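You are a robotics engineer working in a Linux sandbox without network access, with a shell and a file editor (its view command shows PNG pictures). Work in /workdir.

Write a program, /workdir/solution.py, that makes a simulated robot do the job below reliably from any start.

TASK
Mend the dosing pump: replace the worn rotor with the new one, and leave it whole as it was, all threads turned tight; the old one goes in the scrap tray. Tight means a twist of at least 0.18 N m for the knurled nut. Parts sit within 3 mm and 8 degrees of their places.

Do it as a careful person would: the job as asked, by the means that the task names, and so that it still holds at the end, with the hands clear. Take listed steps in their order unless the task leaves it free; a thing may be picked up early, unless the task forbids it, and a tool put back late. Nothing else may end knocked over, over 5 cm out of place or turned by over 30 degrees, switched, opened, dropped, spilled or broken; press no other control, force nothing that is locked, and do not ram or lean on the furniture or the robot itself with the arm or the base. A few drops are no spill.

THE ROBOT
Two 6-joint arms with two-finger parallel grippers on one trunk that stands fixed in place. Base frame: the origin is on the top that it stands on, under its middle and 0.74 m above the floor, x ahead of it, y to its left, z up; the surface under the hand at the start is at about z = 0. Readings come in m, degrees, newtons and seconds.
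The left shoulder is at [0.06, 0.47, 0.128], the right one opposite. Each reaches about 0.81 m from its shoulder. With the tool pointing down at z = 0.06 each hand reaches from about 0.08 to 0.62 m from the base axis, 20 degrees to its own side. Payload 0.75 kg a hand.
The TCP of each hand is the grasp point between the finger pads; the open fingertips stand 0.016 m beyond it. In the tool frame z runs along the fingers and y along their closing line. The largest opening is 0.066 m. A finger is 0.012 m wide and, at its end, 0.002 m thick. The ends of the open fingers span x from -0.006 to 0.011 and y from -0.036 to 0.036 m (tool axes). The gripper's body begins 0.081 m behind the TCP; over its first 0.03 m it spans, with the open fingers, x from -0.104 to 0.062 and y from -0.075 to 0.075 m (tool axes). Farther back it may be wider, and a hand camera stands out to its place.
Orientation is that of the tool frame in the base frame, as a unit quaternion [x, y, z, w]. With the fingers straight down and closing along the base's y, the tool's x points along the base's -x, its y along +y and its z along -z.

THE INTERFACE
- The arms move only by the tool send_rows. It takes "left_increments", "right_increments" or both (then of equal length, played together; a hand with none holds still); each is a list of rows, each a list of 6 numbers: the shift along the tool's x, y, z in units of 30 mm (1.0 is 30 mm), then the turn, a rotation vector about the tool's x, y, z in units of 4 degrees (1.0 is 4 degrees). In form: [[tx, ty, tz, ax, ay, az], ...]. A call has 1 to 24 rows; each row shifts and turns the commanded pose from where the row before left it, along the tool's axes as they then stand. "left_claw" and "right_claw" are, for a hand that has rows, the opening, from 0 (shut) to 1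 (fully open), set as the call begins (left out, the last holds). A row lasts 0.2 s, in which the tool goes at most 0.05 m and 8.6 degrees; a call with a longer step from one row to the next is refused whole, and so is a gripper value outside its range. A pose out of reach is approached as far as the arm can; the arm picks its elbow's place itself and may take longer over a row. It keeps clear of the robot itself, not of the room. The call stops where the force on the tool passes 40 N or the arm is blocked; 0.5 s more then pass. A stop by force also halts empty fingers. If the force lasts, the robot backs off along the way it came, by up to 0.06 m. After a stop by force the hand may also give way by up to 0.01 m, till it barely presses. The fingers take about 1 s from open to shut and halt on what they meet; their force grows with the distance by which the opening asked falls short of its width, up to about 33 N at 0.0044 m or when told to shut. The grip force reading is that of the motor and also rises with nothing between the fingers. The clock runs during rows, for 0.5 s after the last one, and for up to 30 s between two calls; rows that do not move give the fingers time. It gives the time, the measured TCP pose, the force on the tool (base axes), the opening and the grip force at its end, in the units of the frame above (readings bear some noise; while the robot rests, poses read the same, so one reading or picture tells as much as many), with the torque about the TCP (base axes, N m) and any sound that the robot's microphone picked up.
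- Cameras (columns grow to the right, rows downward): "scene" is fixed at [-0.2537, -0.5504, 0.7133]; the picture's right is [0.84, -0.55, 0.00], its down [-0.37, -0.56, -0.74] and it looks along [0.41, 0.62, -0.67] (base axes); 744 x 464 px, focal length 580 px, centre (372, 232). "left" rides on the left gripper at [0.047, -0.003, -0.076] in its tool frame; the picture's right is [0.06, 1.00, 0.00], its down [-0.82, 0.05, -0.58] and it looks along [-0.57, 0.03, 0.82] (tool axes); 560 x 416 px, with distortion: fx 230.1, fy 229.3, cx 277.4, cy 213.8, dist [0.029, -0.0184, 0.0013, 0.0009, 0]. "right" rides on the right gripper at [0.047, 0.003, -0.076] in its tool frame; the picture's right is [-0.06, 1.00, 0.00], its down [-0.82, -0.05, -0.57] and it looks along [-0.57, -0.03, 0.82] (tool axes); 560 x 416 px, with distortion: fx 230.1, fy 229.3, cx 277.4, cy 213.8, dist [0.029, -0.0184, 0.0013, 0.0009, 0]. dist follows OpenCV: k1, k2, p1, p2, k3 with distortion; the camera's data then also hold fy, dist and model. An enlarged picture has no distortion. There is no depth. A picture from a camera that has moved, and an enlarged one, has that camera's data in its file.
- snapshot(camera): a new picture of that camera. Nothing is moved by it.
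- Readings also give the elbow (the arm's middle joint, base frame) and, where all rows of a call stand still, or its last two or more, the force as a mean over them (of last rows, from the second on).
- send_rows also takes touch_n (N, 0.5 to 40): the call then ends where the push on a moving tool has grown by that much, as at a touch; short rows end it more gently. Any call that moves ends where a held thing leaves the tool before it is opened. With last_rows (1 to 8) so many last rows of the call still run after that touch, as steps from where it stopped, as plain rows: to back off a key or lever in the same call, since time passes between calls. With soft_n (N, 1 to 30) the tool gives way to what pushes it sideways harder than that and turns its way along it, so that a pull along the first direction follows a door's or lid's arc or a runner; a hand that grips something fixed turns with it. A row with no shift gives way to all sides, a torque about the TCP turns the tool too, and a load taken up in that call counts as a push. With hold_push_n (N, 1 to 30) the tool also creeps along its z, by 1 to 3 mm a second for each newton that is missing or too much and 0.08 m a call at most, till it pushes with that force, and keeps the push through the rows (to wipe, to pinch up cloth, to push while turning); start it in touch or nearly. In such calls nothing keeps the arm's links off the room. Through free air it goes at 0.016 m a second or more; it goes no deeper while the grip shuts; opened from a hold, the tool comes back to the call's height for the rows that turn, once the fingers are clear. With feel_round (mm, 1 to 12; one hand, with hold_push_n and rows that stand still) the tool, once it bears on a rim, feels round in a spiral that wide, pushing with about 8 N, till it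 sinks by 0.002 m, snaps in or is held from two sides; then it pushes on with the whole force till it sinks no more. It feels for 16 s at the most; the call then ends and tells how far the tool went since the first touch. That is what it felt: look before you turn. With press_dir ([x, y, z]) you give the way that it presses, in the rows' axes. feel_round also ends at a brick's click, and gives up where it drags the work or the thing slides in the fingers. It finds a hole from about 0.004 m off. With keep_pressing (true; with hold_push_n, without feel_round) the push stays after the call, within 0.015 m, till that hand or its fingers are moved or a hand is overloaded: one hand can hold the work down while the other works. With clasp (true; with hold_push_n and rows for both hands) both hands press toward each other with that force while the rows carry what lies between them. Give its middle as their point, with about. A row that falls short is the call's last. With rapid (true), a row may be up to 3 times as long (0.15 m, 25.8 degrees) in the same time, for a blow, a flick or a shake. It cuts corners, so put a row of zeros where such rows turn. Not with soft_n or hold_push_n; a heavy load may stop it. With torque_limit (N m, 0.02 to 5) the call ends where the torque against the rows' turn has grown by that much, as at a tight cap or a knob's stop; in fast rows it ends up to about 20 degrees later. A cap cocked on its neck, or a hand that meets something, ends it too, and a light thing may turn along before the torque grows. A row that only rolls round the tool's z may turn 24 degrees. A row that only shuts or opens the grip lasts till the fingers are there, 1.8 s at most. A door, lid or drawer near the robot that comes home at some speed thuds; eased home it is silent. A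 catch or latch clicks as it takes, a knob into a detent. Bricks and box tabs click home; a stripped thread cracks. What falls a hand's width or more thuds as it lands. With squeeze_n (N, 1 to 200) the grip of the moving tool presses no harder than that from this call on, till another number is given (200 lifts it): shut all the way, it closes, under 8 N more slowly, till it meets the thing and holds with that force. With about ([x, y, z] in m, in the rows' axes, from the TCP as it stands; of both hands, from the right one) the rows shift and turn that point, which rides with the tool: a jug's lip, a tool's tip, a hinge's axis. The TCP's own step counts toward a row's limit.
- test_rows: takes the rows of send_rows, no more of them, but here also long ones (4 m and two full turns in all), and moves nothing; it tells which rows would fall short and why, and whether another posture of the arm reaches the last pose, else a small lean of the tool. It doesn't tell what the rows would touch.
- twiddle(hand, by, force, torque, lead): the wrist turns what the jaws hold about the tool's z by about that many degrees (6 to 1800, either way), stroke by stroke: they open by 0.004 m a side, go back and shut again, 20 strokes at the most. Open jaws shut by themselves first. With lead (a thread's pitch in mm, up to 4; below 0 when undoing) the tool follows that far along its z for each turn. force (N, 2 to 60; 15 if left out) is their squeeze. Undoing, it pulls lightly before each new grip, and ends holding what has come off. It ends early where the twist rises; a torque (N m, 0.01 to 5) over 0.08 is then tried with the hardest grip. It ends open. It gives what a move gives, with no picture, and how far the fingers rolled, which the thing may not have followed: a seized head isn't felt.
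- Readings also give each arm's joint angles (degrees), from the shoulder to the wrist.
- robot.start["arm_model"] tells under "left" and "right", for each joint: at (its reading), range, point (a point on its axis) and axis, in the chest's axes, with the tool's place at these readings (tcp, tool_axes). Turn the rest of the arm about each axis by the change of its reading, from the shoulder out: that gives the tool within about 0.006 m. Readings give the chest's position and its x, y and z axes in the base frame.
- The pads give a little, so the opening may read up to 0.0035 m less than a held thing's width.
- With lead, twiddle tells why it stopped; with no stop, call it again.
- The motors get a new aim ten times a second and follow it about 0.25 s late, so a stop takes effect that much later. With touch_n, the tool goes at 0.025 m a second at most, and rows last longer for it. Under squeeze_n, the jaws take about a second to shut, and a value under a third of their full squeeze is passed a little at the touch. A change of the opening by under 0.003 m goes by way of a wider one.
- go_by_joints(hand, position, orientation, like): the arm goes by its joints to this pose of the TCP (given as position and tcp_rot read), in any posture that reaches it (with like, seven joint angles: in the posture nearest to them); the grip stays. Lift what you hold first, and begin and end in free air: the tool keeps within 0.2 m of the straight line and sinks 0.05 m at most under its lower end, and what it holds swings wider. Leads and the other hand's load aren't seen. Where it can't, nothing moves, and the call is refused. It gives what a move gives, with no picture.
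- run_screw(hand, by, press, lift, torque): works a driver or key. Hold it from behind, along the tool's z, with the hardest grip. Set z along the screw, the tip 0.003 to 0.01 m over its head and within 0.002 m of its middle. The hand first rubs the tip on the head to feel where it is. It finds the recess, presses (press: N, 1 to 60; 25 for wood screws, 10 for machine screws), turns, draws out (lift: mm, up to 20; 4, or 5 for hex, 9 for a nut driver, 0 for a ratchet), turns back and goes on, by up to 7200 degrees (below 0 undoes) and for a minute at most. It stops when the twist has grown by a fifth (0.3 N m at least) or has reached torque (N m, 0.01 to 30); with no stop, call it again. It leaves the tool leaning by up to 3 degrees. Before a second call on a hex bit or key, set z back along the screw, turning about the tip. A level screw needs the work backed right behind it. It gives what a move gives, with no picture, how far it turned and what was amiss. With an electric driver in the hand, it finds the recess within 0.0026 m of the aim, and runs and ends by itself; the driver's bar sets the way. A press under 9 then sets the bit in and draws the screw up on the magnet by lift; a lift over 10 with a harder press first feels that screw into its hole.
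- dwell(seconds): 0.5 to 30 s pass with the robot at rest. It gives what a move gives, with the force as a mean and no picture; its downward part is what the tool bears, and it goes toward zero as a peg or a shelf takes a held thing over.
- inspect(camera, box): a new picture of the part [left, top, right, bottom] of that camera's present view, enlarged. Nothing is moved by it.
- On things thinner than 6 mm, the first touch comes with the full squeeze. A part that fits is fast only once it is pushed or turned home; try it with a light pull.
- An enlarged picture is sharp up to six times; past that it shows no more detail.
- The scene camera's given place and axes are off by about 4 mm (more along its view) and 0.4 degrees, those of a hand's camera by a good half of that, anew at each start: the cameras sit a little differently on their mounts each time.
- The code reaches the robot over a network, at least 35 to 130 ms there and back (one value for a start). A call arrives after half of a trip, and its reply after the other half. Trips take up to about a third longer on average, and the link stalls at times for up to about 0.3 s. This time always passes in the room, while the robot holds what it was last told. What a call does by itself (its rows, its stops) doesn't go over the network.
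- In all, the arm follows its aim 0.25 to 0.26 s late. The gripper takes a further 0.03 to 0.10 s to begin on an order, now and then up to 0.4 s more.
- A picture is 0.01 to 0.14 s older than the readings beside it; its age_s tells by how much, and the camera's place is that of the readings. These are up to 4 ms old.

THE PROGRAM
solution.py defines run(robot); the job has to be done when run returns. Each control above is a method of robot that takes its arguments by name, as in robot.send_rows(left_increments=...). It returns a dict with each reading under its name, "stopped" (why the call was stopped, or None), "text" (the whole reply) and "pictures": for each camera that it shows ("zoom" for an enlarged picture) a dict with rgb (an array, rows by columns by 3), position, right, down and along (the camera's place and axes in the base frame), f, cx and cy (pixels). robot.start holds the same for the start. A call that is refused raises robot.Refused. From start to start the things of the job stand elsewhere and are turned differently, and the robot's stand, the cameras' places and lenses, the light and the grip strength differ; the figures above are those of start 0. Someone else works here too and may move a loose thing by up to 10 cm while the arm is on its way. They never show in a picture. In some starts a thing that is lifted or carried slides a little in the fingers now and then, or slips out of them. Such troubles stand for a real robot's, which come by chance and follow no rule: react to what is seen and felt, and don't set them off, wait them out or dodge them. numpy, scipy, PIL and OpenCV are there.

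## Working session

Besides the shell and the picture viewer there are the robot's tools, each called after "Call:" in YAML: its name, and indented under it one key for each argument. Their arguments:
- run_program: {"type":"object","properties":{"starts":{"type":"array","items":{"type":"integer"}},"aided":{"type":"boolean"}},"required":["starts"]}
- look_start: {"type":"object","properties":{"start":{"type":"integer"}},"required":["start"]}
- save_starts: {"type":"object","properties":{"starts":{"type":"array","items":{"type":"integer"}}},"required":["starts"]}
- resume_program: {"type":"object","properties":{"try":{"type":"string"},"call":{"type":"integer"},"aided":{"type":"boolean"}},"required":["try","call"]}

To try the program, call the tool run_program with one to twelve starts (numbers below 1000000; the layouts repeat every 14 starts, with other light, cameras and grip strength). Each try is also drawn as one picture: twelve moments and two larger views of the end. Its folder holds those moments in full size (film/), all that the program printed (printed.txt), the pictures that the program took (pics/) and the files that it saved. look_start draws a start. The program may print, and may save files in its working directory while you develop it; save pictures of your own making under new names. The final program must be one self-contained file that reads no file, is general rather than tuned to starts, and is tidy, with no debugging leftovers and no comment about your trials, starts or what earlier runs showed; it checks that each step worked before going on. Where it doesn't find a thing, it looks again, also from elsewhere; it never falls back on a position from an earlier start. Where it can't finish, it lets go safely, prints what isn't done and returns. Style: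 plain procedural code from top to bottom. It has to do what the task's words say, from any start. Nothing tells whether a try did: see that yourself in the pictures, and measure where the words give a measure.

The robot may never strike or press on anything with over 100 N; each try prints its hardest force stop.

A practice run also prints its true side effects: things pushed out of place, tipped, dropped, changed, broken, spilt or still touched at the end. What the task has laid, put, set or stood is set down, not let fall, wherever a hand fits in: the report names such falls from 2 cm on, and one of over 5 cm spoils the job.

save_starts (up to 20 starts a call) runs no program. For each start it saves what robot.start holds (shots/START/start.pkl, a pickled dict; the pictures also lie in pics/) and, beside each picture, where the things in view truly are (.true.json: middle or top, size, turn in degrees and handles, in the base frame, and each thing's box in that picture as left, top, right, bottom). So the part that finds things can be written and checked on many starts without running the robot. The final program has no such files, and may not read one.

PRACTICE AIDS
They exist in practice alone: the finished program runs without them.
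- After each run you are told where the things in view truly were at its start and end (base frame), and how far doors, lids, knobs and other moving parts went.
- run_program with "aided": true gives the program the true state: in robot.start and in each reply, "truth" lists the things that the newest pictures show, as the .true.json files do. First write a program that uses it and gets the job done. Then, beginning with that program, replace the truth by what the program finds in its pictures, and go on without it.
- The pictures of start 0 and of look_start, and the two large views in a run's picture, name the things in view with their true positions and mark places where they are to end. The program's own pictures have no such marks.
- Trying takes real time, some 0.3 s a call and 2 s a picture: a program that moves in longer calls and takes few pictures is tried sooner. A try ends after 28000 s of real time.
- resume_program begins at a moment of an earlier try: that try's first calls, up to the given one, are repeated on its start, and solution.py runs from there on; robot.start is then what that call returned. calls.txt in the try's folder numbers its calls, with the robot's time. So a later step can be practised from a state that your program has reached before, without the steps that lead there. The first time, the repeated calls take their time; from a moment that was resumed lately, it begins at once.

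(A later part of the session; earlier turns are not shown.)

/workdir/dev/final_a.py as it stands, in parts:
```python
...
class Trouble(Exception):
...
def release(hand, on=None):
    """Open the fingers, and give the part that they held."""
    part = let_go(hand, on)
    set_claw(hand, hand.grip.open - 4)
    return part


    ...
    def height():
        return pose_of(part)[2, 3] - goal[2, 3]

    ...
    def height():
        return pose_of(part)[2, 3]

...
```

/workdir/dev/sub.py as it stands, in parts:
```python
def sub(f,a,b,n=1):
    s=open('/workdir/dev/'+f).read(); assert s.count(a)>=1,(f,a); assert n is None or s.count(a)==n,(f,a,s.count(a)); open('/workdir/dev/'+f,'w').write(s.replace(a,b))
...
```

```bash
cd /workdir; sed -n 860,1240p solution.py
```

```text
        hand.mount = inv(found.pose) @ pic.pose
    return found.score > 0.6


def measure_hand(hand, nudged=0.05):
    """Correct the hand's error, and the place of a pump that may have been nudged so far, from a picture of the pump.

    The unknowns are the hand's nine errors and a passing tilt of the tool that is not kept.
    Gives whether the pump was found, or None if too little of it is in view to tell.
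    """
    pump, tool, first = hand.cell.pump, hand.pose, hand.measured_at is None
    drift = np.radians(0.06) + (0 if first else 0.004 * np.abs(hand.q - hand.measured_at))
    doubt = np.pad(hand.doubt, (0, 3)) + np.diag(np.r_[drift * np.ones(6), [0.5] * 3, np.radians([0.35] * 3)] ** 2)
    slope = np.c_[forward(hand, hand.q + hand.error[:6])[1], np.eye(6)]
    slope[:3] += np.cross(slope[3:].T, pump.pose[:3, 3] - tool[:3, 3]).T
    slope = -np.kron(np.eye(2), pump.pose[:3, :3].T) @ slope
    own, pump_doubt = slope @ doubt @ slope.T, spread(nudged, 0, 0, nudged)
    pic = look(hand.cell, hand, corners_of(pump), pump, 40 if first else 8)
    if first:
        guesses = [pump.pose @ at(z=70) @ tipped(a, b) @ at(z=-70, yaw=yaw)
                   for a in (-5, -2, 2, 5) for b in (-5, -2, 2, 5) for yaw in (-6, -2, 2, 6)]
        found = search(pic, pump.shape, guesses, 45, spread(12, 12, 3, 3), keep=8)
        turned = search(pic, pump.shape, [found.pose @ at(yaw=180)], 2, spread(12, 12, 3, 3), keep=1)
        if turned.score > found.score + 0.01 and all(arm.measured_at is None for arm in hand.cell.hands):
            pump.pose, found = pump.pose @ at(yaw=180), turned
            slope = np.kron(np.eye(2), at(yaw=180)[:3, :3]) @ slope
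            own = slope @ doubt @ slope.T
    elif outline(pic, pump.shape, pump.pose)[2] < 0.3:
        return None
    else:
        guesses = [pump.pose @ at(yaw=nudged * k) for k in (0, -1, 1)]
        found = search(pic, pump.shape, guesses, 7 + 2 * nudged, own + pump_doubt, keep=2)
    if found.score < 0.42:
        return False
    slid = pump_doubt @ inv(own + pump_doubt) @ untwist(inv(pump.pose) @ found.pose)
    pump.pose = pump.pose @ at(slid[0], slid[1], 0, np.degrees(slid[5]))
    error, change = hand.error, np.zeros(12)
    for _ in range(4):
        miss = untwist(inv(pump.pose) @ hand.pose @ inv(tool) @ found.pose) - slope[:, 9:] @ change[9:]
        change += doubt @ slope.T @ np.linalg.solve(own, miss)
        hand.error = error + change[:9]
        hand.pose = tool_pose(hand, hand.q)
    gain = doubt @ slope.T @ inv(own + pump_doubt)
    hand.doubt = (doubt - gain @ (own + pump_doubt - found.doubt) @ gain.T)[:9, :9]
    hand.measured_at = hand.q
    return True


def measure_at_pump(hand, nudged=0.5):
    """Measure a hand that works at the pump, with a wider search if the pump does not show at once."""
    if measure_hand(hand, nudged) is False and measure_hand(hand, 7) is False:
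        hand.cell.pump.lost = True
        raise Trouble('the pump is not where it was')


def calibrate(hand):
    """Before its first work, a hand looks at its own fingers and at the pump."""
    if hand.measured_at is not None:
        return
    pump, side, mounted = hand.cell.pump, np.sign(hand.foot[1, 3]), False
    set_claw(hand, FULL_OPENING)
    for x, y in ((-10, 0), (-10, 50), (-10, 100), (30, 70), (-10, 140), (20, 180)):
        view = at(max(pump.pose[0, 3] + x, 110), pump.pose[1, 3] + side * y, 215) @ DOWN
        if gap(view, hand.foot) < 505:
            travel(hand, view)
            mounted = mounted or measure_mount(hand)
            if mounted and measure_hand(hand):
                return
    pump.lost = True
    raise Trouble(f'the {hand.name} hand does not see the pump')


def nearest_hand(cell, pose):
    return min(cell.hands, key=lambda hand: gap(hand.foot, pose))


def lookouts(cell, middle, reach):
    """Yields the cameras (a hand, or None for the scene camera) as the hands go to places to look from."""
    yield None
    for x, y, yaw in ((0, 0.2, 0), (0, -0.2, 0), (0, 0.6, 0), (0, -0.6, 0),
                      (0.3, 0.4, -45), (0.3, -0.4, 45), (-0.3, 0, 0)):
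        spot = middle[:2] + reach * np.array([x, y])
        view = at(max(spot[0], 110 if abs(spot[1]) < 150 else 40), spot[1], 300 if reach > 200 else 200, yaw) @ DOWN
        hand = nearest_hand(cell, view)
        if posture(hand, view) is not None and clearance(obstacles(cell, [hand.part]), view, FULL_OPENING, 12) > 0:
            if cell.pump.pose is not None and not cell.pump.lost:
                calibrate(hand)
            travel(hand, view)
            yield hand
            yield None


def unspun(part, pose, like_this):
    """The pose of a round part, turned back about its own axis to where it was."""
    return pose @ at(yaw=-yaw_of(inv(like_this) @ pose)) if part.round else pose


def fit_near(cell, hand, thing, place, reach):
    """Fit a thing that rests near a place in an enlarged picture. A lost part may have toppled."""
    doubt = spread(20, 20, 4, 5) if hand is not None and hand.measured_at is None else spread(10, 3, 0.6, 5)
    falls = thing.rests[1:] if thing.lost else ()
    pic = look(cell, hand, apply(place, thing.shape.corners), thing, 50 if falls else reach)
    turns = range(0, 180, 10) if thing.symmetry == 180 and thing.grips else thing.turns
    finds = [search(pic, thing.shape, [place @ at(yaw=yaw) for yaw in turns], reach, doubt, keep=4)]
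    for tilt in falls:
        rest, spins = resting(thing, tilt), (0, 10, 20) if thing.round else (0,)
        guesses = [place @ at(yaw=yaw) @ rest @ at(yaw=spin) for yaw in range(0, 360, 10) for spin in spins]
        doubt = spread(10, 2, 5 if tilt < 180 else 1, 8, rest)
        finds.append(search(pic, thing.shape, guesses, 2 * reach, doubt, keep=8))
        finds[-1].pose = unspun(thing, finds[-1].pose, finds[-1].guess)
    return max(finds, key=merit)


def righted(pose, eye):
    """Where a level thing is that a camera at `eye`, tilted by an unknown angle, sees at this pose."""
    return levelled(at(*eye) @ twist(np.r_[0, 0, 0, np.cross(pose[:3, 2], [0, 0, 1])]) @ at(*-eye) @ pose, 0)


def find(cell, thing, middle=(110, 0), reach=450, looks=15):
    """Look for a thing that rests on the bench or in a tray, till it is found. Gives whether it was."""
    middle = np.r_[middle, TRAY_FLOOR / 2 if thing.grips else 0]
    space = middle + block(reach, reach, [0, thing.shape.corners[:, 2].max()])
    for _, hand in zip(range(looks), lookouts(cell, middle, reach)):
        if hand is None and thing.lost and thing.rests[1:] and reach < 200:
            continue
        pic, rough = look(cell, hand, space, thing), hand is not None and hand.measured_at is None
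        tint = tint_map(pic, thing)
        places = likely_places(pic, tint, thing, middle, reach)
        finds = [fit_near(cell, hand, thing, place, 3 * thing.step) for place in places]
        others = TRUNK + bulk_of(known(cell, [thing]))
        finds = [found for found in finds if found.score > thing.enough and found.share > (0.55 if thing.grips else 0.4)
                 and has_tint(pic, tint, thing, found.pose)
                 and room(others, apply(found.pose, thing.shape.corners)).min() > (-30 if rough else -9)]
        if finds:
            best = max(finds, key=lambda found: found.score * found.share ** 0.5)
            if rough:
                best.pose = righted(best.pose, pic.pose[:3, 3])
                travel(hand, hand.parking)
                truer = fit_near(cell, None, thing, best.pose, 45)
                best = truer if truer.score > 0.8 * thing.enough and truer.share > 0.3 else best
            floor = floor_at(cell, best.pose) if thing.grips else 0
            set_pose(thing, best.pose if tilt_of(best.pose) > 45 else levelled(best.pose, floor), None)
            return True
    return False


def floor_at(cell, pose):
    """The height of what a part at this place stands on."""
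    return TRAY_FLOOR if any(tray.pose is not None and in_tray(tray, pose) for tray in (cell.scrap, cell.spares)) else 0


def in_tray(tray, pose):
    return np.abs((inv(tray.pose) @ pose)[:2, 3]).max() < tray.shape.corners.max()


def sight(hand, part, reach, doubt, sinks=()):
    """The pose at which a hand's camera sees a part that is about where it was thought to be, or None.

    If the fit is poor there, it is also tried lower by each of `sinks`.
    """
    pose, pic = pose_of(part), look(hand.cell, hand, corners_of(part), part, 15 + 2 * reach)
    guesses = [pose @ at(yaw=yaw) for yaw in (part.turns if reach > 5 or part.round else [0])]
    found = search(pic, part.shape, guesses, reach, doubt)
    for sink in sinks if found.score < 0.58 else ():
        lower = search(pic, part.shape, [at(z=-sink) @ guess for guess in guesses], reach, doubt)
        found = lower if lower.score > found.score + 0.03 else found
    return unspun(part, found.pose, pose) if found.score > part.enough else None


def seated(cell, part):
    return (part.on is cell.pump and gap(part.pose, part.seat) < 2.5 and part.pose[2, 3] < part.seat[2, 3] + 2.5
            and tilt_of(part.pose) < 5)


def see_on_pump(hand, part, reach, doubt):
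    """Gives whether a part shows about its place on the pump, and notes its pose if it sits askew."""
    measure_at_pump(hand, 1.5)
    pose, expected = sight(hand, part, reach, doubt), part.pose
    if pose is not None:
        set_pose(part, pose, hand.cell.pump)
        if seated(hand.cell, part):
            part.pose = expected
    return pose is not None


def find_at_seat(cell, part):
    """Look whether a lost part lies at its seat on the pump."""
    height = np.clip(pose_of(part)[2, 3], NUT_SEAT, NUT_FREE - 1) if part.round else part.seat[2, 3]
    part.on, part.pose = cell.pump, levelled(part.seat, height)
    hand = nearest_hand(cell, pose_of(part))
    calibrate(hand)
    set_claw(hand, FULL_OPENING)
    travel(hand, at(*pose_of(part)[:2, 3], height + 85) @ DOWN)
    seen = see_on_pump(hand, part, 4, spread(1, 2, 2, 3)) or see_on_pump(hand, part, 12, spread(5, 9, 10, 12))
    return seen and part.pose[2, 3] > min(part.seat[2, 3], NUT_SEAT) - 3.5


def find_pump_again(cell):
    """Look for the pump by its edges alone, since its nuts may be off."""
    pump = cell.pump
    for hand in lookouts(cell, pump.pose[:3, 3], 140):
        pic = look(cell, hand, surroundings(pump.shape, pump.pose, 100), pump)
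        guesses = [pump.pose @ at(yaw=yaw) for yaw in sorted(range(-52, 53, 4), key=abs)]
        rough = search(pic, pump.shape, guesses, 110, spread(10, 3, 0.6, 4), keep=8)
        found = fit_near(cell, hand, pump, levelled(rough.pose, 0), 20)
        if found.score > pump.enough and found.share > 0.4:
            pump.pose = levelled(found.pose, 0)
            return True
    return False


def find_again(cell, thing):
    """Look for a lost thing: at its seat if it was lost there, round where it was, then all over the bench."""
    last, was = pose_of(thing), (thing.on, thing.pose)
    try:
        if thing is cell.pump:
            found = find_pump_again(cell)
        else:
            found = last[2, 3] > 50 and gap(last, cell.pump.pose @ thing.seat) < 30 and find_at_seat(cell, thing)
            if not found:
                thing.on = thing.pose = None
                found = find(cell, thing, last[:2, 3], 140) or find(cell, thing)
        if not found:
            raise Trouble(f'the {thing.name} is not to be seen')
        if (inv(last) @ pose_of(thing))[0, 0] < 0:
            thing.pose = thing.pose @ at(yaw=180)
        thing.lost = False
    finally:
        if thing.lost:
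            thing.on, thing.pose = was


def survey(cell):
    """Take the hands out of the scene camera's view, and find the things."""
    for hand in cell.hands:
        if move(hand, hand.parking):
            raise Trouble(f'the {hand.name} hand was stopped on its way')
    measure_scene(cell)
    for thing, needed in ((cell.leaflet, False), (cell.pump, True), (cell.spares, False),
                          (cell.scrap, True), (cell.new, True)):
        if not find(cell, thing, looks=5 if thing is cell.leaflet else 15) and needed:
            raise Trouble(f'the {thing.name} is not to be seen')


# ---------------------------------------------------------------- planning

def ease(hand, pose, grip, solids):
    """The room to spare, up to 16 mm, if this hand holds a part at this pose; below 0 if it cannot."""
    tool = pose @ grip.pose
    if tool[2, 2] > -0.5 or abs(tool[2, 1]) > 0.25 or gap(tool @ at(z=-150), hand.foot) > 560:
        return -np.inf
    spare = min(clearance(solids, tool, grip.open, 1), 16)
    q = posture(hand, tool) if spare > 0 else None
    if q is None or posture(hand, outward(hand, raised(tool, max(tool[2, 3] + 55, 150)), 10), q) is None:
        return -np.inf
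    swing, bend, turn = np.degrees([abs(q[3]), q[4], abs(q[5])])
    joints = forward(hand, q + hand.error[:6])[2]
    if turn > WRIST_RANGE or swing > 70 or bend < 25 or room(solids, np.linspace(joints[2], joints[4], 9)).min() < 40:
        return -np.inf
    return spare * (1 - turn / 1000)


def best_hold(hand, part, pose, grip, solids):
    """Of the poses that look alike, the one at which the part is easiest to hold with this grip, and that ease."""
    if pose[2, 3] > 50 and grip.lean:
        return -np.inf, pose
    alike = [pose @ at(yaw=yaw) for yaw in range(0, 360, part.symmetry)]
    return max(((ease(hand, p, grip, solids), p) for p in alike), key=lambda hold: hold[0])


def in_the_way(cell, part, pose):
    return obstacles(cell, [part, cell.pump] if pose[2, 3] > 50 else [part])


def ways_to_hold(cell, part):
    """The hands and grips that can take the part where it is, or the one that holds it, the best first."""
    for hand in cell.hands:
        if hand.part is part:
            return [Record(hand=hand, grip=altered(hand.grip, pose=inv(part.pose)))]
    ways, solids = [], in_the_way(cell, part, pose_of(part))
    for hand in cell.hands:
        for grip in part.grips:
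            spare, pose = best_hold(hand, part, pose_of(part), grip, solids)
            cost = 5 * grip.rank - min(spare, 10) + gap(hand.foot, pose) / 50 + tilt_of(pose @ grip.pose @ DOWN) / 10
            if spare > 0:
                ways.append(Record(hand=hand, grip=grip, start=pose, cost=cost))
    return sorted(ways, key=lambda way: way.cost)


def plan(cell, part, ways, goals, spare):
    """The first goal to which one of these ways brings the part with room to spare, and that way; or None."""
    solids = in_the_way(cell, part, goals[0]) if goals else None
    for goal in goals:
        for way in ways:
            room_left, pose = best_hold(way.hand, part, goal, way.grip, solids)
            if room_left > spare:
                return way, pose
    return None


def free_spots(cell, part, near, tilt=0):
    """Poses with room for the part at this tilt, in the spares tray or between the known things, the best first."""
    ground = [corners_of(t) for t in known(cell, cell.parts)] + [apply(hand.foot, ARM_FOOT) for hand in cell.hands]
    bench = ConvexHull(np.vstack(ground)[:, :2]).equations
    solids = obstacles(cell, [part]) + planes_of([corners_of(cell.scrap)]) + cell.blocked
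    if part.round and cell.cover.on is cell.pump and cell.worn.on is cell.pump:
        for kept in free_spots(cell, cell.cover, cell.pump.pose)[:1]:
            solids += placed(cell.cover.shape.bulk, kept)
    tall = obstacles(cell, [cell.pump, *cell.parts]) + placed(planes_of([block(60, 40, [0, 120])]), cell.pump.pose)
    rest = resting(part, tilt)
    plan_view = apply(rest, part.shape.corners)[:, :2]
    base = filled([*plan_view.min(0), 3], [*plan_view.max(0), 3], 19)

    def inland(points):
        return -(points[:, :2] @ bench[:, :2].T + bench[:, 2]).max(1)

    def free(points):
        return np.minimum(room(solids, points), inland(points))

    spots = near[:3, 3] * [1, 1, 0] + grid(360, 10)
    spots = spots[free(spots + [0, 0, 3]) > plan_view.max(0).min() + 5]
    strain = np.min([np.abs(norm(spots - hand.foot[:3, 3], axis=1) - 350).clip(130) + max(gap(hand.foot, near), 480)
                     for hand in cell.hands], axis=0)
    ample = (room(tall, spots + [0, 0, 105]).clip(0, 120) + inland(spots).clip(0, 100)
             + spots[:, 0].clip(None, 60) + norm(spots, axis=1).clip(0, 190))
    costs = norm(spots - near[:3, 3], axis=1) / 15 + (strain - ample) / 4
    yaws = [yaw_of(cell.pump.pose) + turn for turn in range(0, 360 if tilt % 180 else part.symmetry, 30)]
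    if part is cell.cover and cell.spares.pose is not None:
        yaws += [yaw_of(cell.spares.pose), yaw_of(cell.spares.pose) + 90]
    scored = []
    for yaw in yaws:
        spare = free((apply(at(yaw=yaw), base) + spots[:, None]).reshape(-1, 3)).reshape(len(spots), len(base)).min(1)
        cost = np.where(spare > 5, costs - spare.clip(None, 26) - 6 * spare.clip(None, 12), np.inf)
        while len(scored) < 400 * (yaws.index(yaw) + 1) / len(yaws) and np.isfinite(cost).any():
            spot = spots[cost.argmin()]
            scored.append((cost.min(), at(*spot[:2], floor_at(cell, at(*spot)), yaw) @ rest))
            cost[norm(spots - spot, axis=1) < 25] = np.inf
    return [pose for _, pose in sorted(scored, key=lambda entry: entry[0])]


# ---------------------------------------------------------------- handling

def check_grasp(hand):
    """See how the part lies in the fingers, in which it may have slid."""
    for reach, doubt in ((3, spread(1.5, 1.5, 3, 3)), (10, spread(4, 5, 10, 10))):
        pose = sight(hand, hand.part, reach, doubt, (3, 6, 9, 12, -4))
        if pose is not None:
            return set_pose(hand.part, pose, hand)


def see_resting(hand, part, reach):
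    """See where a part rests on the bench or in a tray."""
    lies = toppled(part) % 180 > 0
    doubt = spread(reach / 3, 1 + reach / 7, 6 if lies else 0.5, reach / 2 + 4 * lies, part.pose)
    pose = sight(hand, part, reach, doubt)
    if pose is None:
        part.lost = True
        raise Trouble(f'the {part.name} is not where it was')
    part.pose = pose if toppled(part) else levelled(pose)


def take(part, way):
    """Take a part and lift it clear, unless the hand has it already."""
    hand, grip = way.hand, way.grip
    if hand.part is part:
        return
    fitted = part.on is hand.cell.pump
    set_pose(part, way.start, part.on)
    calibrate(hand)
    set_claw(hand, grip.open)
    for height, reach in ((55, 14), (22, 4), (0, 3)):
        goal = at(z=height) @ pose_of(part) @ grip.pose
        if height > 50:
            travel(hand, goal)
        elif move(hand, goal, step=6):
            raise Trouble(f'the hand met something on its way to the {part.name}')
        else:
            settle(hand, goal, 1.2 if height else 0.8)
        if fitted:
            measure_at_pump(hand)
        else:
```

```bash
cd /workdir; sed -n 1240,1580p solution.py
```

```text
        else:
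            if height > 50:
                measure_hand(hand)
            see_resting(hand, part, reach)
    settle(hand, pose_of(part) @ grip.pose, 1.2, 2)
    squeeze = LIGHT_SQUEEZE if fitted and part.round else FULL_SQUEEZE
    set_claw(hand, 0, squeeze)
    if hand.opening > grip.width + 2.5:  # the tips have caught a wider piece below
        set_claw(hand, grip.open)
        move(hand, at(z=3) @ hand.pose)
        set_claw(hand, 0, squeeze)
    if abs(hand.opening - grip.width) > 4:
        part.lost = True
        raise Trouble(f'the fingers did not get hold of the {part.name}')
    hand.part, hand.grip = part, grip
    set_pose(part, pose_of(part), hand)
    if move(hand, at(z=28) @ hand.pose, step=3.5):
        release(hand).lost = True
        raise Trouble(f'the {part.name} does not come away')
    set_claw(hand, 0)
    check_grasp(hand)


def release(hand, on=None):
    """Open the fingers, and give the part that they held."""
    part = let_go(hand, on)
    set_claw(hand, hand.grip.open - 4)
    return part


def put_down(hand, goal):
    """Lower the held part till it rests, and let go of it."""
    part = hand.part

    def height():
        return pose_of(part)[2, 3] - goal[2, 3]

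    travel(hand, at(z=28) @ goal @ inv(part.pose))
    measure_hand(hand)
    check_grasp(hand)
    settle(hand, at(z=12) @ goal @ inv(part.pose), 1.5, 3)
    for _ in range(5):
        before = height()
        touched = move(hand, at(z=-8) @ goal @ inv(part.pose), step=1, touch_n=8)
        if not touched or height() < -3 or (before - height() < 1.5 and height() < 7):
            break
    if height() > 7:
        move(hand, at(z=30) @ hand.pose, step=6)
        hand.cell.blocked += placed(part.shape.bulk, goal)
        raise Trouble(f'the {part.name} met something as it was set down')
    release(hand)
    part.pose = at(*(part.pose - goal)[:3, 3]) @ goal
    move(hand, at(z=40) @ hand.pose, step=6)
    see_resting(hand, part, 10 if toppled(part) else 5)


def insert(hand, seat, top):
    """Bring the held part down over a shaft or studs of this height, to its seat on the pump."""
    part, pump = hand.part, hand.cell.pump

    def goal(z):
        return pump.pose @ levelled(seat, z) @ inv(part.pose)

    def height():
        return pose_of(part)[2, 3]

    travel(hand, goal(top + 25))
    measure_at_pump(hand)
    for _ in range(5):
        move(hand, goal(top + 8), step=6)
        measure_at_pump(hand)
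        check_grasp(hand)
        settle(hand, goal(top + 2.5), 0.7)
        move(hand, goal(top - 3.5), step=1.5)
        for _ in range(6):
            if height() > top - 2.2:
                move(hand, goal(height() - 0.5))
        if height() > top - 2.2:
            continue
        for _ in range(3):
            move(hand, goal(seat[2, 3] - 0.5), step=1.5)
            if height() < seat[2, 3] + 1:
                break
        check_grasp(hand)
        if height() < seat[2, 3] + 2.5:
            release(hand, pump)
            part.pose = seat
            move(hand, at(z=25) @ hand.pose, step=6)
            return check_seated(hand, part)
    raise Trouble(f'the {part.name} does not go into its place')


def check_seated(hand, part):
    if not (see_on_pump(hand, part, 3, spread(1, 1.5, 2, 3)) and seated(hand.cell, part)):
        part.lost = True
        raise Trouble(f'the {part.name} does not sit in its place')


def bring(cell, part, goals):
    """Take the part for the first of these goals that can be reached, and give the hand and that goal.

    If no hand and grip suit both places, the part is first set down at a place between.
    """
    for _ in range(3):
        ways = ways_to_hold(cell, part)
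        direct = (len(goals) > 1 and plan(cell, part, ways, goals, 13)) or plan(cell, part, ways, goals, 0)
        if direct is not None:
            take(part, direct[0])
            return direct[0].hand, direct[1]
        onward = [Record(hand=hand, grip=grip) for hand in cell.hands for grip in part.grips]
        onward = [way for way in onward if plan(cell, part, [way], goals, 2)]
        spots = free_spots(cell, part, at(cell.pump.pose[0, 3]), toppled(part))
        relays = (plan(cell, part, ways, [spot], 7) for spot in spots if plan(cell, part, onward, [spot], 9))
        relay = next(filter(None, relays), None)
        if relay is None:
            break
        take(part, relay[0])
        put_down(relay[0].hand, relay[1])
    raise Trouble(f'no hand can take the {part.name} to its place')


# ---------------------------------------------------------------- turning the nuts

STROKE_OPENING = 36
TIGHT = 0.3  # N m at the wrist beyond its friction: the 0.18 N m asked for, with a margin for the reading


def on_nut(nut, yaw, higher=0):
    """The tool's pose for turning a nut."""
    return at(*(pose_of(nut) @ nut.grips[0].pose)[:3, 3] + [0, 0, higher], yaw) @ DOWN


def go_to_nut(cell, nut, sense):
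    """Put a hand round a nut. Gives it with the wrist angles at which its strokes begin and end."""
    hand = nearest_hand(cell, pose_of(nut))
    calibrate(hand)
    middle, solids = bearing(hand, pose_of(nut)), obstacles(cell, [part for part in cell.parts if part.on is cell.pump])
    arcs = [[]]
    for angle in range(-WRIST_RANGE + 5, WRIST_RANGE, 10):
        if clearance(solids, on_nut(nut, middle - angle), STROKE_OPENING, 1) > 10:
            arcs[-1].append(angle)
        else:
            arcs.append([])
    arc = max(arcs, key=len)
    if len(arc) < 6:
        raise Trouble('there is no room to turn a nut')
    first, last = (arc[0], arc[-1])[::sense]
    set_claw(hand, STROKE_OPENING + 4)
    if gap(hand.pose, pose_of(nut)) < 10:
        roll(hand, first - wrist_angle(hand))
    else:
        travel(hand, on_nut(nut, middle - first, 40))
    measure_at_pump(hand)
    settle(hand, on_nut(nut, yaw_of(hand.pose), 22), 1.2)
    if move(hand, on_nut(nut, yaw_of(hand.pose)), step=5):
        raise Trouble('the hand met something on its way to a nut')
    return hand, first, last


def centre_on(hand, nut, angle):
    """With the fingers open, turn the wrist to this angle and set the tool on the nut's axis."""
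    if abs(angle - wrist_angle(hand)) > 10:
        roll(hand, angle - wrist_angle(hand), STROKE_OPENING)
    measure_at_pump(hand, 1)
    settle(hand, on_nut(nut, yaw_of(hand.pose)))


def stroke(hand, nut, degrees, squeeze=None):
    """Turn the nut, after gripping it if a squeeze is given, and keep count of its height."""
    turned = roll(hand, degrees, None if squeeze is None else 0, squeeze)
    if abs(hand.opening - nut.grips[0].width) > 4:
        raise Trouble('the fingers lost hold of a nut')
    nut.pose = levelled(nut.seat, np.clip(nut.pose[2, 3] - turned / 360 * PITCH, NUT_SEAT, NUT_FREE))
    return abs(turned) / 360


def see_height(hand, nut):
    """See how high a nut stands on its stud."""
    pose = sight(hand, nut, 3, spread(0.4, 2, 0.5, 3))
    if pose is None:
        nut.lost = True
        raise Trouble('a nut does not show on its stud')
    nut.pose = levelled(nut.seat, np.clip(pose[2, 3], NUT_SEAT, NUT_FREE))
    return pose[2, 3]


def unscrew(cell, nut):
    """Turn a nut back till it is seen to stand loose at the top of its stud."""
    hand, first, last = go_to_nut(cell, nut, -1)
    for _ in range(3):
        turns = (NUT_FREE - nut.pose[2, 3]) / PITCH + 0.6
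        while turns > 0:
            centre_on(hand, nut, first)
            squeeze = FULL_SQUEEZE if nut.pose[2, 3] < NUT_SEAT + 0.3 else 10
            turns -= max(stroke(hand, nut, last - wrist_angle(hand), squeeze), 0.1)
        centre_on(hand, nut, (first + last) / 2)
        if see_height(hand, nut) > NUT_FREE - 1.2:
            nut.pose = nut.seat
            return
    raise Trouble('a nut does not come up')


def tighten(cell, nut):
    """Spin the nut down in long strokes, then turn on in short steps till the wrist feels it tight."""
    hand, first, last = go_to_nut(cell, nut, 1)
    idle = []
    while nut.pose[2, 3] > NUT_SEAT + 0.8:
        centre_on(hand, nut, first)
        stroke(hand, nut, min(last - wrist_angle(hand), (nut.pose[2, 3] - NUT_SEAT - 0.7) / PITCH * 360), LIGHT_SQUEEZE)
        idle.append(hand.twist)
    idle, turns = np.clip(np.median(idle or [0.05]), -0.05, 0.15), 0
    while turns < 3.5:
        centre_on(hand, nut, first)
        turns += stroke(hand, nut, 10, FULL_SQUEEZE)
        while wrist_angle(hand) < last - 20 and hand.twist - idle < TIGHT:
            turns += max(stroke(hand, nut, 26 if hand.twist - idle < 0.08 else 8), 0.01)
        if hand.twist - idle >= TIGHT:
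            set_claw(hand, STROKE_OPENING)
            move(hand, at(z=25) @ hand.pose, step=6)
            nut.pose = levelled(nut.seat, NUT_SEAT)
            return check_seated(hand, nut)
    raise Trouble('a nut does not get tight')


# ---------------------------------------------------------------- the job

def set_aside(cell, part):
    """Take a nut or the cover off the pump, and set it down at a free spot."""
    if part.on is cell.pump and part.round and part.pose[2, 3] < NUT_FREE - 0.01:
        unscrew(cell, part)
    if part.on is not None:
        put_down(*bring(cell, part, free_spots(cell, part, pose_of(part), toppled(part))))


def scrap(cell, part):
    """Set a part down in the scrap tray."""
    tray = cell.scrap

    def spots():
        return [tray.pose @ at(x, y, TRAY_FLOOR, yaw) @ resting(part, toppled(part))
                for x, y in ((0, 0), (25, 0), (-25, 0), (0, 25), (0, -25)) for yaw in (0, 90, 180, 270)]

    if part.on is None and in_tray(tray, part.pose):
        return
    hand, goal = bring(cell, part, spots())
    travel(hand, at(z=70) @ goal @ inv(part.pose))
    if sight(hand, tray, 15, spread(5, 3, 0.5, 4)) is None:
        tray.lost = True
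        find_again(cell, tray)
        hand, goal = bring(cell, part, spots())
    put_down(hand, goal)


def mount(cell, part, top):
    """Put a part on its seat. If it has toppled, it is first set right, a quarter turn at a time."""
    if seated(cell, part):
        return
    for _ in range(2):
        if toppled(part):
            put_down(*bring(cell, part, free_spots(cell, part, pose_of(part), 90 if toppled(part) == 180 else 0)))
    hand, goal = bring(cell, part, [cell.pump.pose @ part.seat])
    insert(hand, inv(cell.pump.pose) @ goal, top)


def fasten(cell, nut):
    """Put a nut on its stud and turn it tight."""
    mount(cell, nut, STUD_TOP)
    tighten(cell, nut)


def park(cell):
    """Set down what the hands hold, and take them clear of the work."""
    for hand in cell.hands:
        if hand.part is not None:
            put_down(*bring(cell, hand.part, free_spots(cell, hand.part, hand.pose, toppled(hand.part))))
    for hand in cell.hands:
        travel(hand, hand.parking)


def finish(cell):
    """Park, and see that the worn rotor is still in the scrap tray."""
    scrap(cell, cell.worn)
    park(cell)
    pic = look(cell, None, corners_of(cell.scrap), cell.worn)
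    found = search(pic, cell.worn.shape, [pose_of(cell.worn)], 15, spread(8, 3, 2, 5))
    if found.share > 0.6 and found.score < 0.25:
        cell.worn.lost = True
        find_again(cell, cell.worn)
        scrap(cell, cell.worn)
        park(cell)


def get_clear(cell):
    """Open the hands that hold nothing, and lift both above the work."""
    for hand in cell.hands:
        if hand.pose[2, 3] < 155:
            if hand.part is None:
                set_claw(hand, max(hand.opening + 6, STROKE_OPENING))
            move(hand, above(hand, hand.pose, min(hand.pose[2, 3] + 90, 160)), step=6)


def persist(cell, step, *details):
    """Do a step. After a trouble, get clear, look again for whatever is lost and do it anew. Gives the last trouble."""
    for tries in range(5):
        try:
            if tries:
                get_clear(cell)
            for thing in cell.things:
                if thing.lost:
                    find_again(cell, thing)
            return step(cell, *details)
        except (Trouble, cell.robot.Refused) as error:
            trouble = error
    return trouble


def run(robot):
    cell = Record(robot=robot, blocked=[])
    cell.scene = prepared(robot.start['pictures']['scene'], camera_pose(robot.start['pictures']['scene']))
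    cell.hands = [new_hand(cell, name) for name in ('left', 'right')]
    list_things(cell)
    steps = [('find the things', survey),
             ('take the first nut off', set_aside, cell.nuts[0]),
             ('take the second nut off', set_aside, cell.nuts[1]),
             ('take the cover off', set_aside, cell.cover),
             ('put the worn rotor in the scrap tray', scrap, cell.worn),
             ('fit the new rotor', mount, cell.new, SHAFT_TOP),
             ('fit the cover', mount, cell.cover, STUD_TOP),
             ('fit and tighten the first nut', fasten, cell.nuts[0]),
             ('fit and tighten the second nut', fasten, cell.nuts[1]),
             ('get clear and check the scrap tray', finish)]
    for done, (_, step, *details) in enumerate(steps):
        trouble = persist(cell, step, *details)
        if trouble:
            for thing in cell.things:
                thing.lost = False
            persist(cell, get_clear)
            persist(cell, park)
            print(f'Stopped because {trouble}. Not done:', '; '.join(entry[0] for entry in steps[done:]))
            return
```

```bash
cd /workdir/dev; ls; cat build.sh; grep -n "seat\[2, 3\] + 2.5" p*.py; cat sub.py
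```

```text
an1.py
an10.py
an11.py
an12.py
an2.py
an3.py
an4.py
an5.py
an6.py
an7.py
an8.py
an9.py
ba1.pkl
ba2.pkl
build.sh
dbg.py
e1.py
e2.py
e3.py
e4.py
final_a.py
geo.py
kv.py
lg.sh
lib.py
lib0.py
map.py
mock.py
o1.txt
o2.txt
o3.txt
o4.txt
o5.txt
o6.txt
o7.txt
old
old2
old3
p1_geom.py
p2_vision.py
p3_arm.py
p4_find.py
p5_handle.py
p6_job.py
sub.py
t1.py
t10.py
t11.py
t12.py
t13.py
t14.py
t15.py
t16.py
t2.py
t3.py
t4.py
t5.py
t6.py
t7.py
t8.py
t9.py
tt.py
vis.py
x1.py
x10.py
x11.py
x12.py
x13.py
x14.py
x15.py
x16.py
x17.py
x18.py
x19.py
x2.py
x20.py
x21.py
x22.py
x23.py
x24.py
x25.py
x26.py
x27.py
x3.py
x4.py
x5.py
x6.py
x7.py
x8.py
x9.py
xd.py
xr.py
xs.py
#!/bin/bash
cd /workdir/dev; cat p[0-9]_*.py "$@" > ../solution.py; python3 -m py_compile ../solution.py
p4_find.py:210:    return (part.on is cell.pump and gap(part.pose, part.seat) < 2.5 and part.pose[2, 3] < part.seat[2, 3] + 2.5
p5_handle.py:223:        if height() < seat[2, 3] + 2.5:
def sub(f,a,b,n=1):
    s=open('/workdir/dev/'+f).read(); assert s.count(a)>=1,(f,a); assert n is None or s.count(a)==n,(f,a,s.count(a)); open('/workdir/dev/'+f,'w').write(s.replace(a,b))
def between(f,a,b,new):
    s=open('/workdir/dev/'+f).read(); i=s.index(a); j=s.index(b,i) if b else len(s); open('/workdir/dev/'+f,'w').write(s[:i]+new+s[j:])
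```

```bash
cd /workdir/dev; python3 - <<'E'
from sub import sub
sub('p5_handle.py', "        if height() < seat[2, 3] + 2.5:\n            release(hand, pump)",
    "        if height() < seat[2, 3] + max((top - seat[2, 3]) / 3, 2.5):  # near enough to slide home when let go\n            release(hand, pump)")
E
./build.sh; cp ../solution.py final_b.py; diff final_a.py final_b.py; awk 'length>120' ../solution.py | wc -l
```

```text
1324c1324
<         if height() < seat[2, 3] + 2.5:
---
>         if height() < seat[2, 3] + max((top - seat[2, 3]) / 3, 2.5):  # near enough to slide home when let go
0
```

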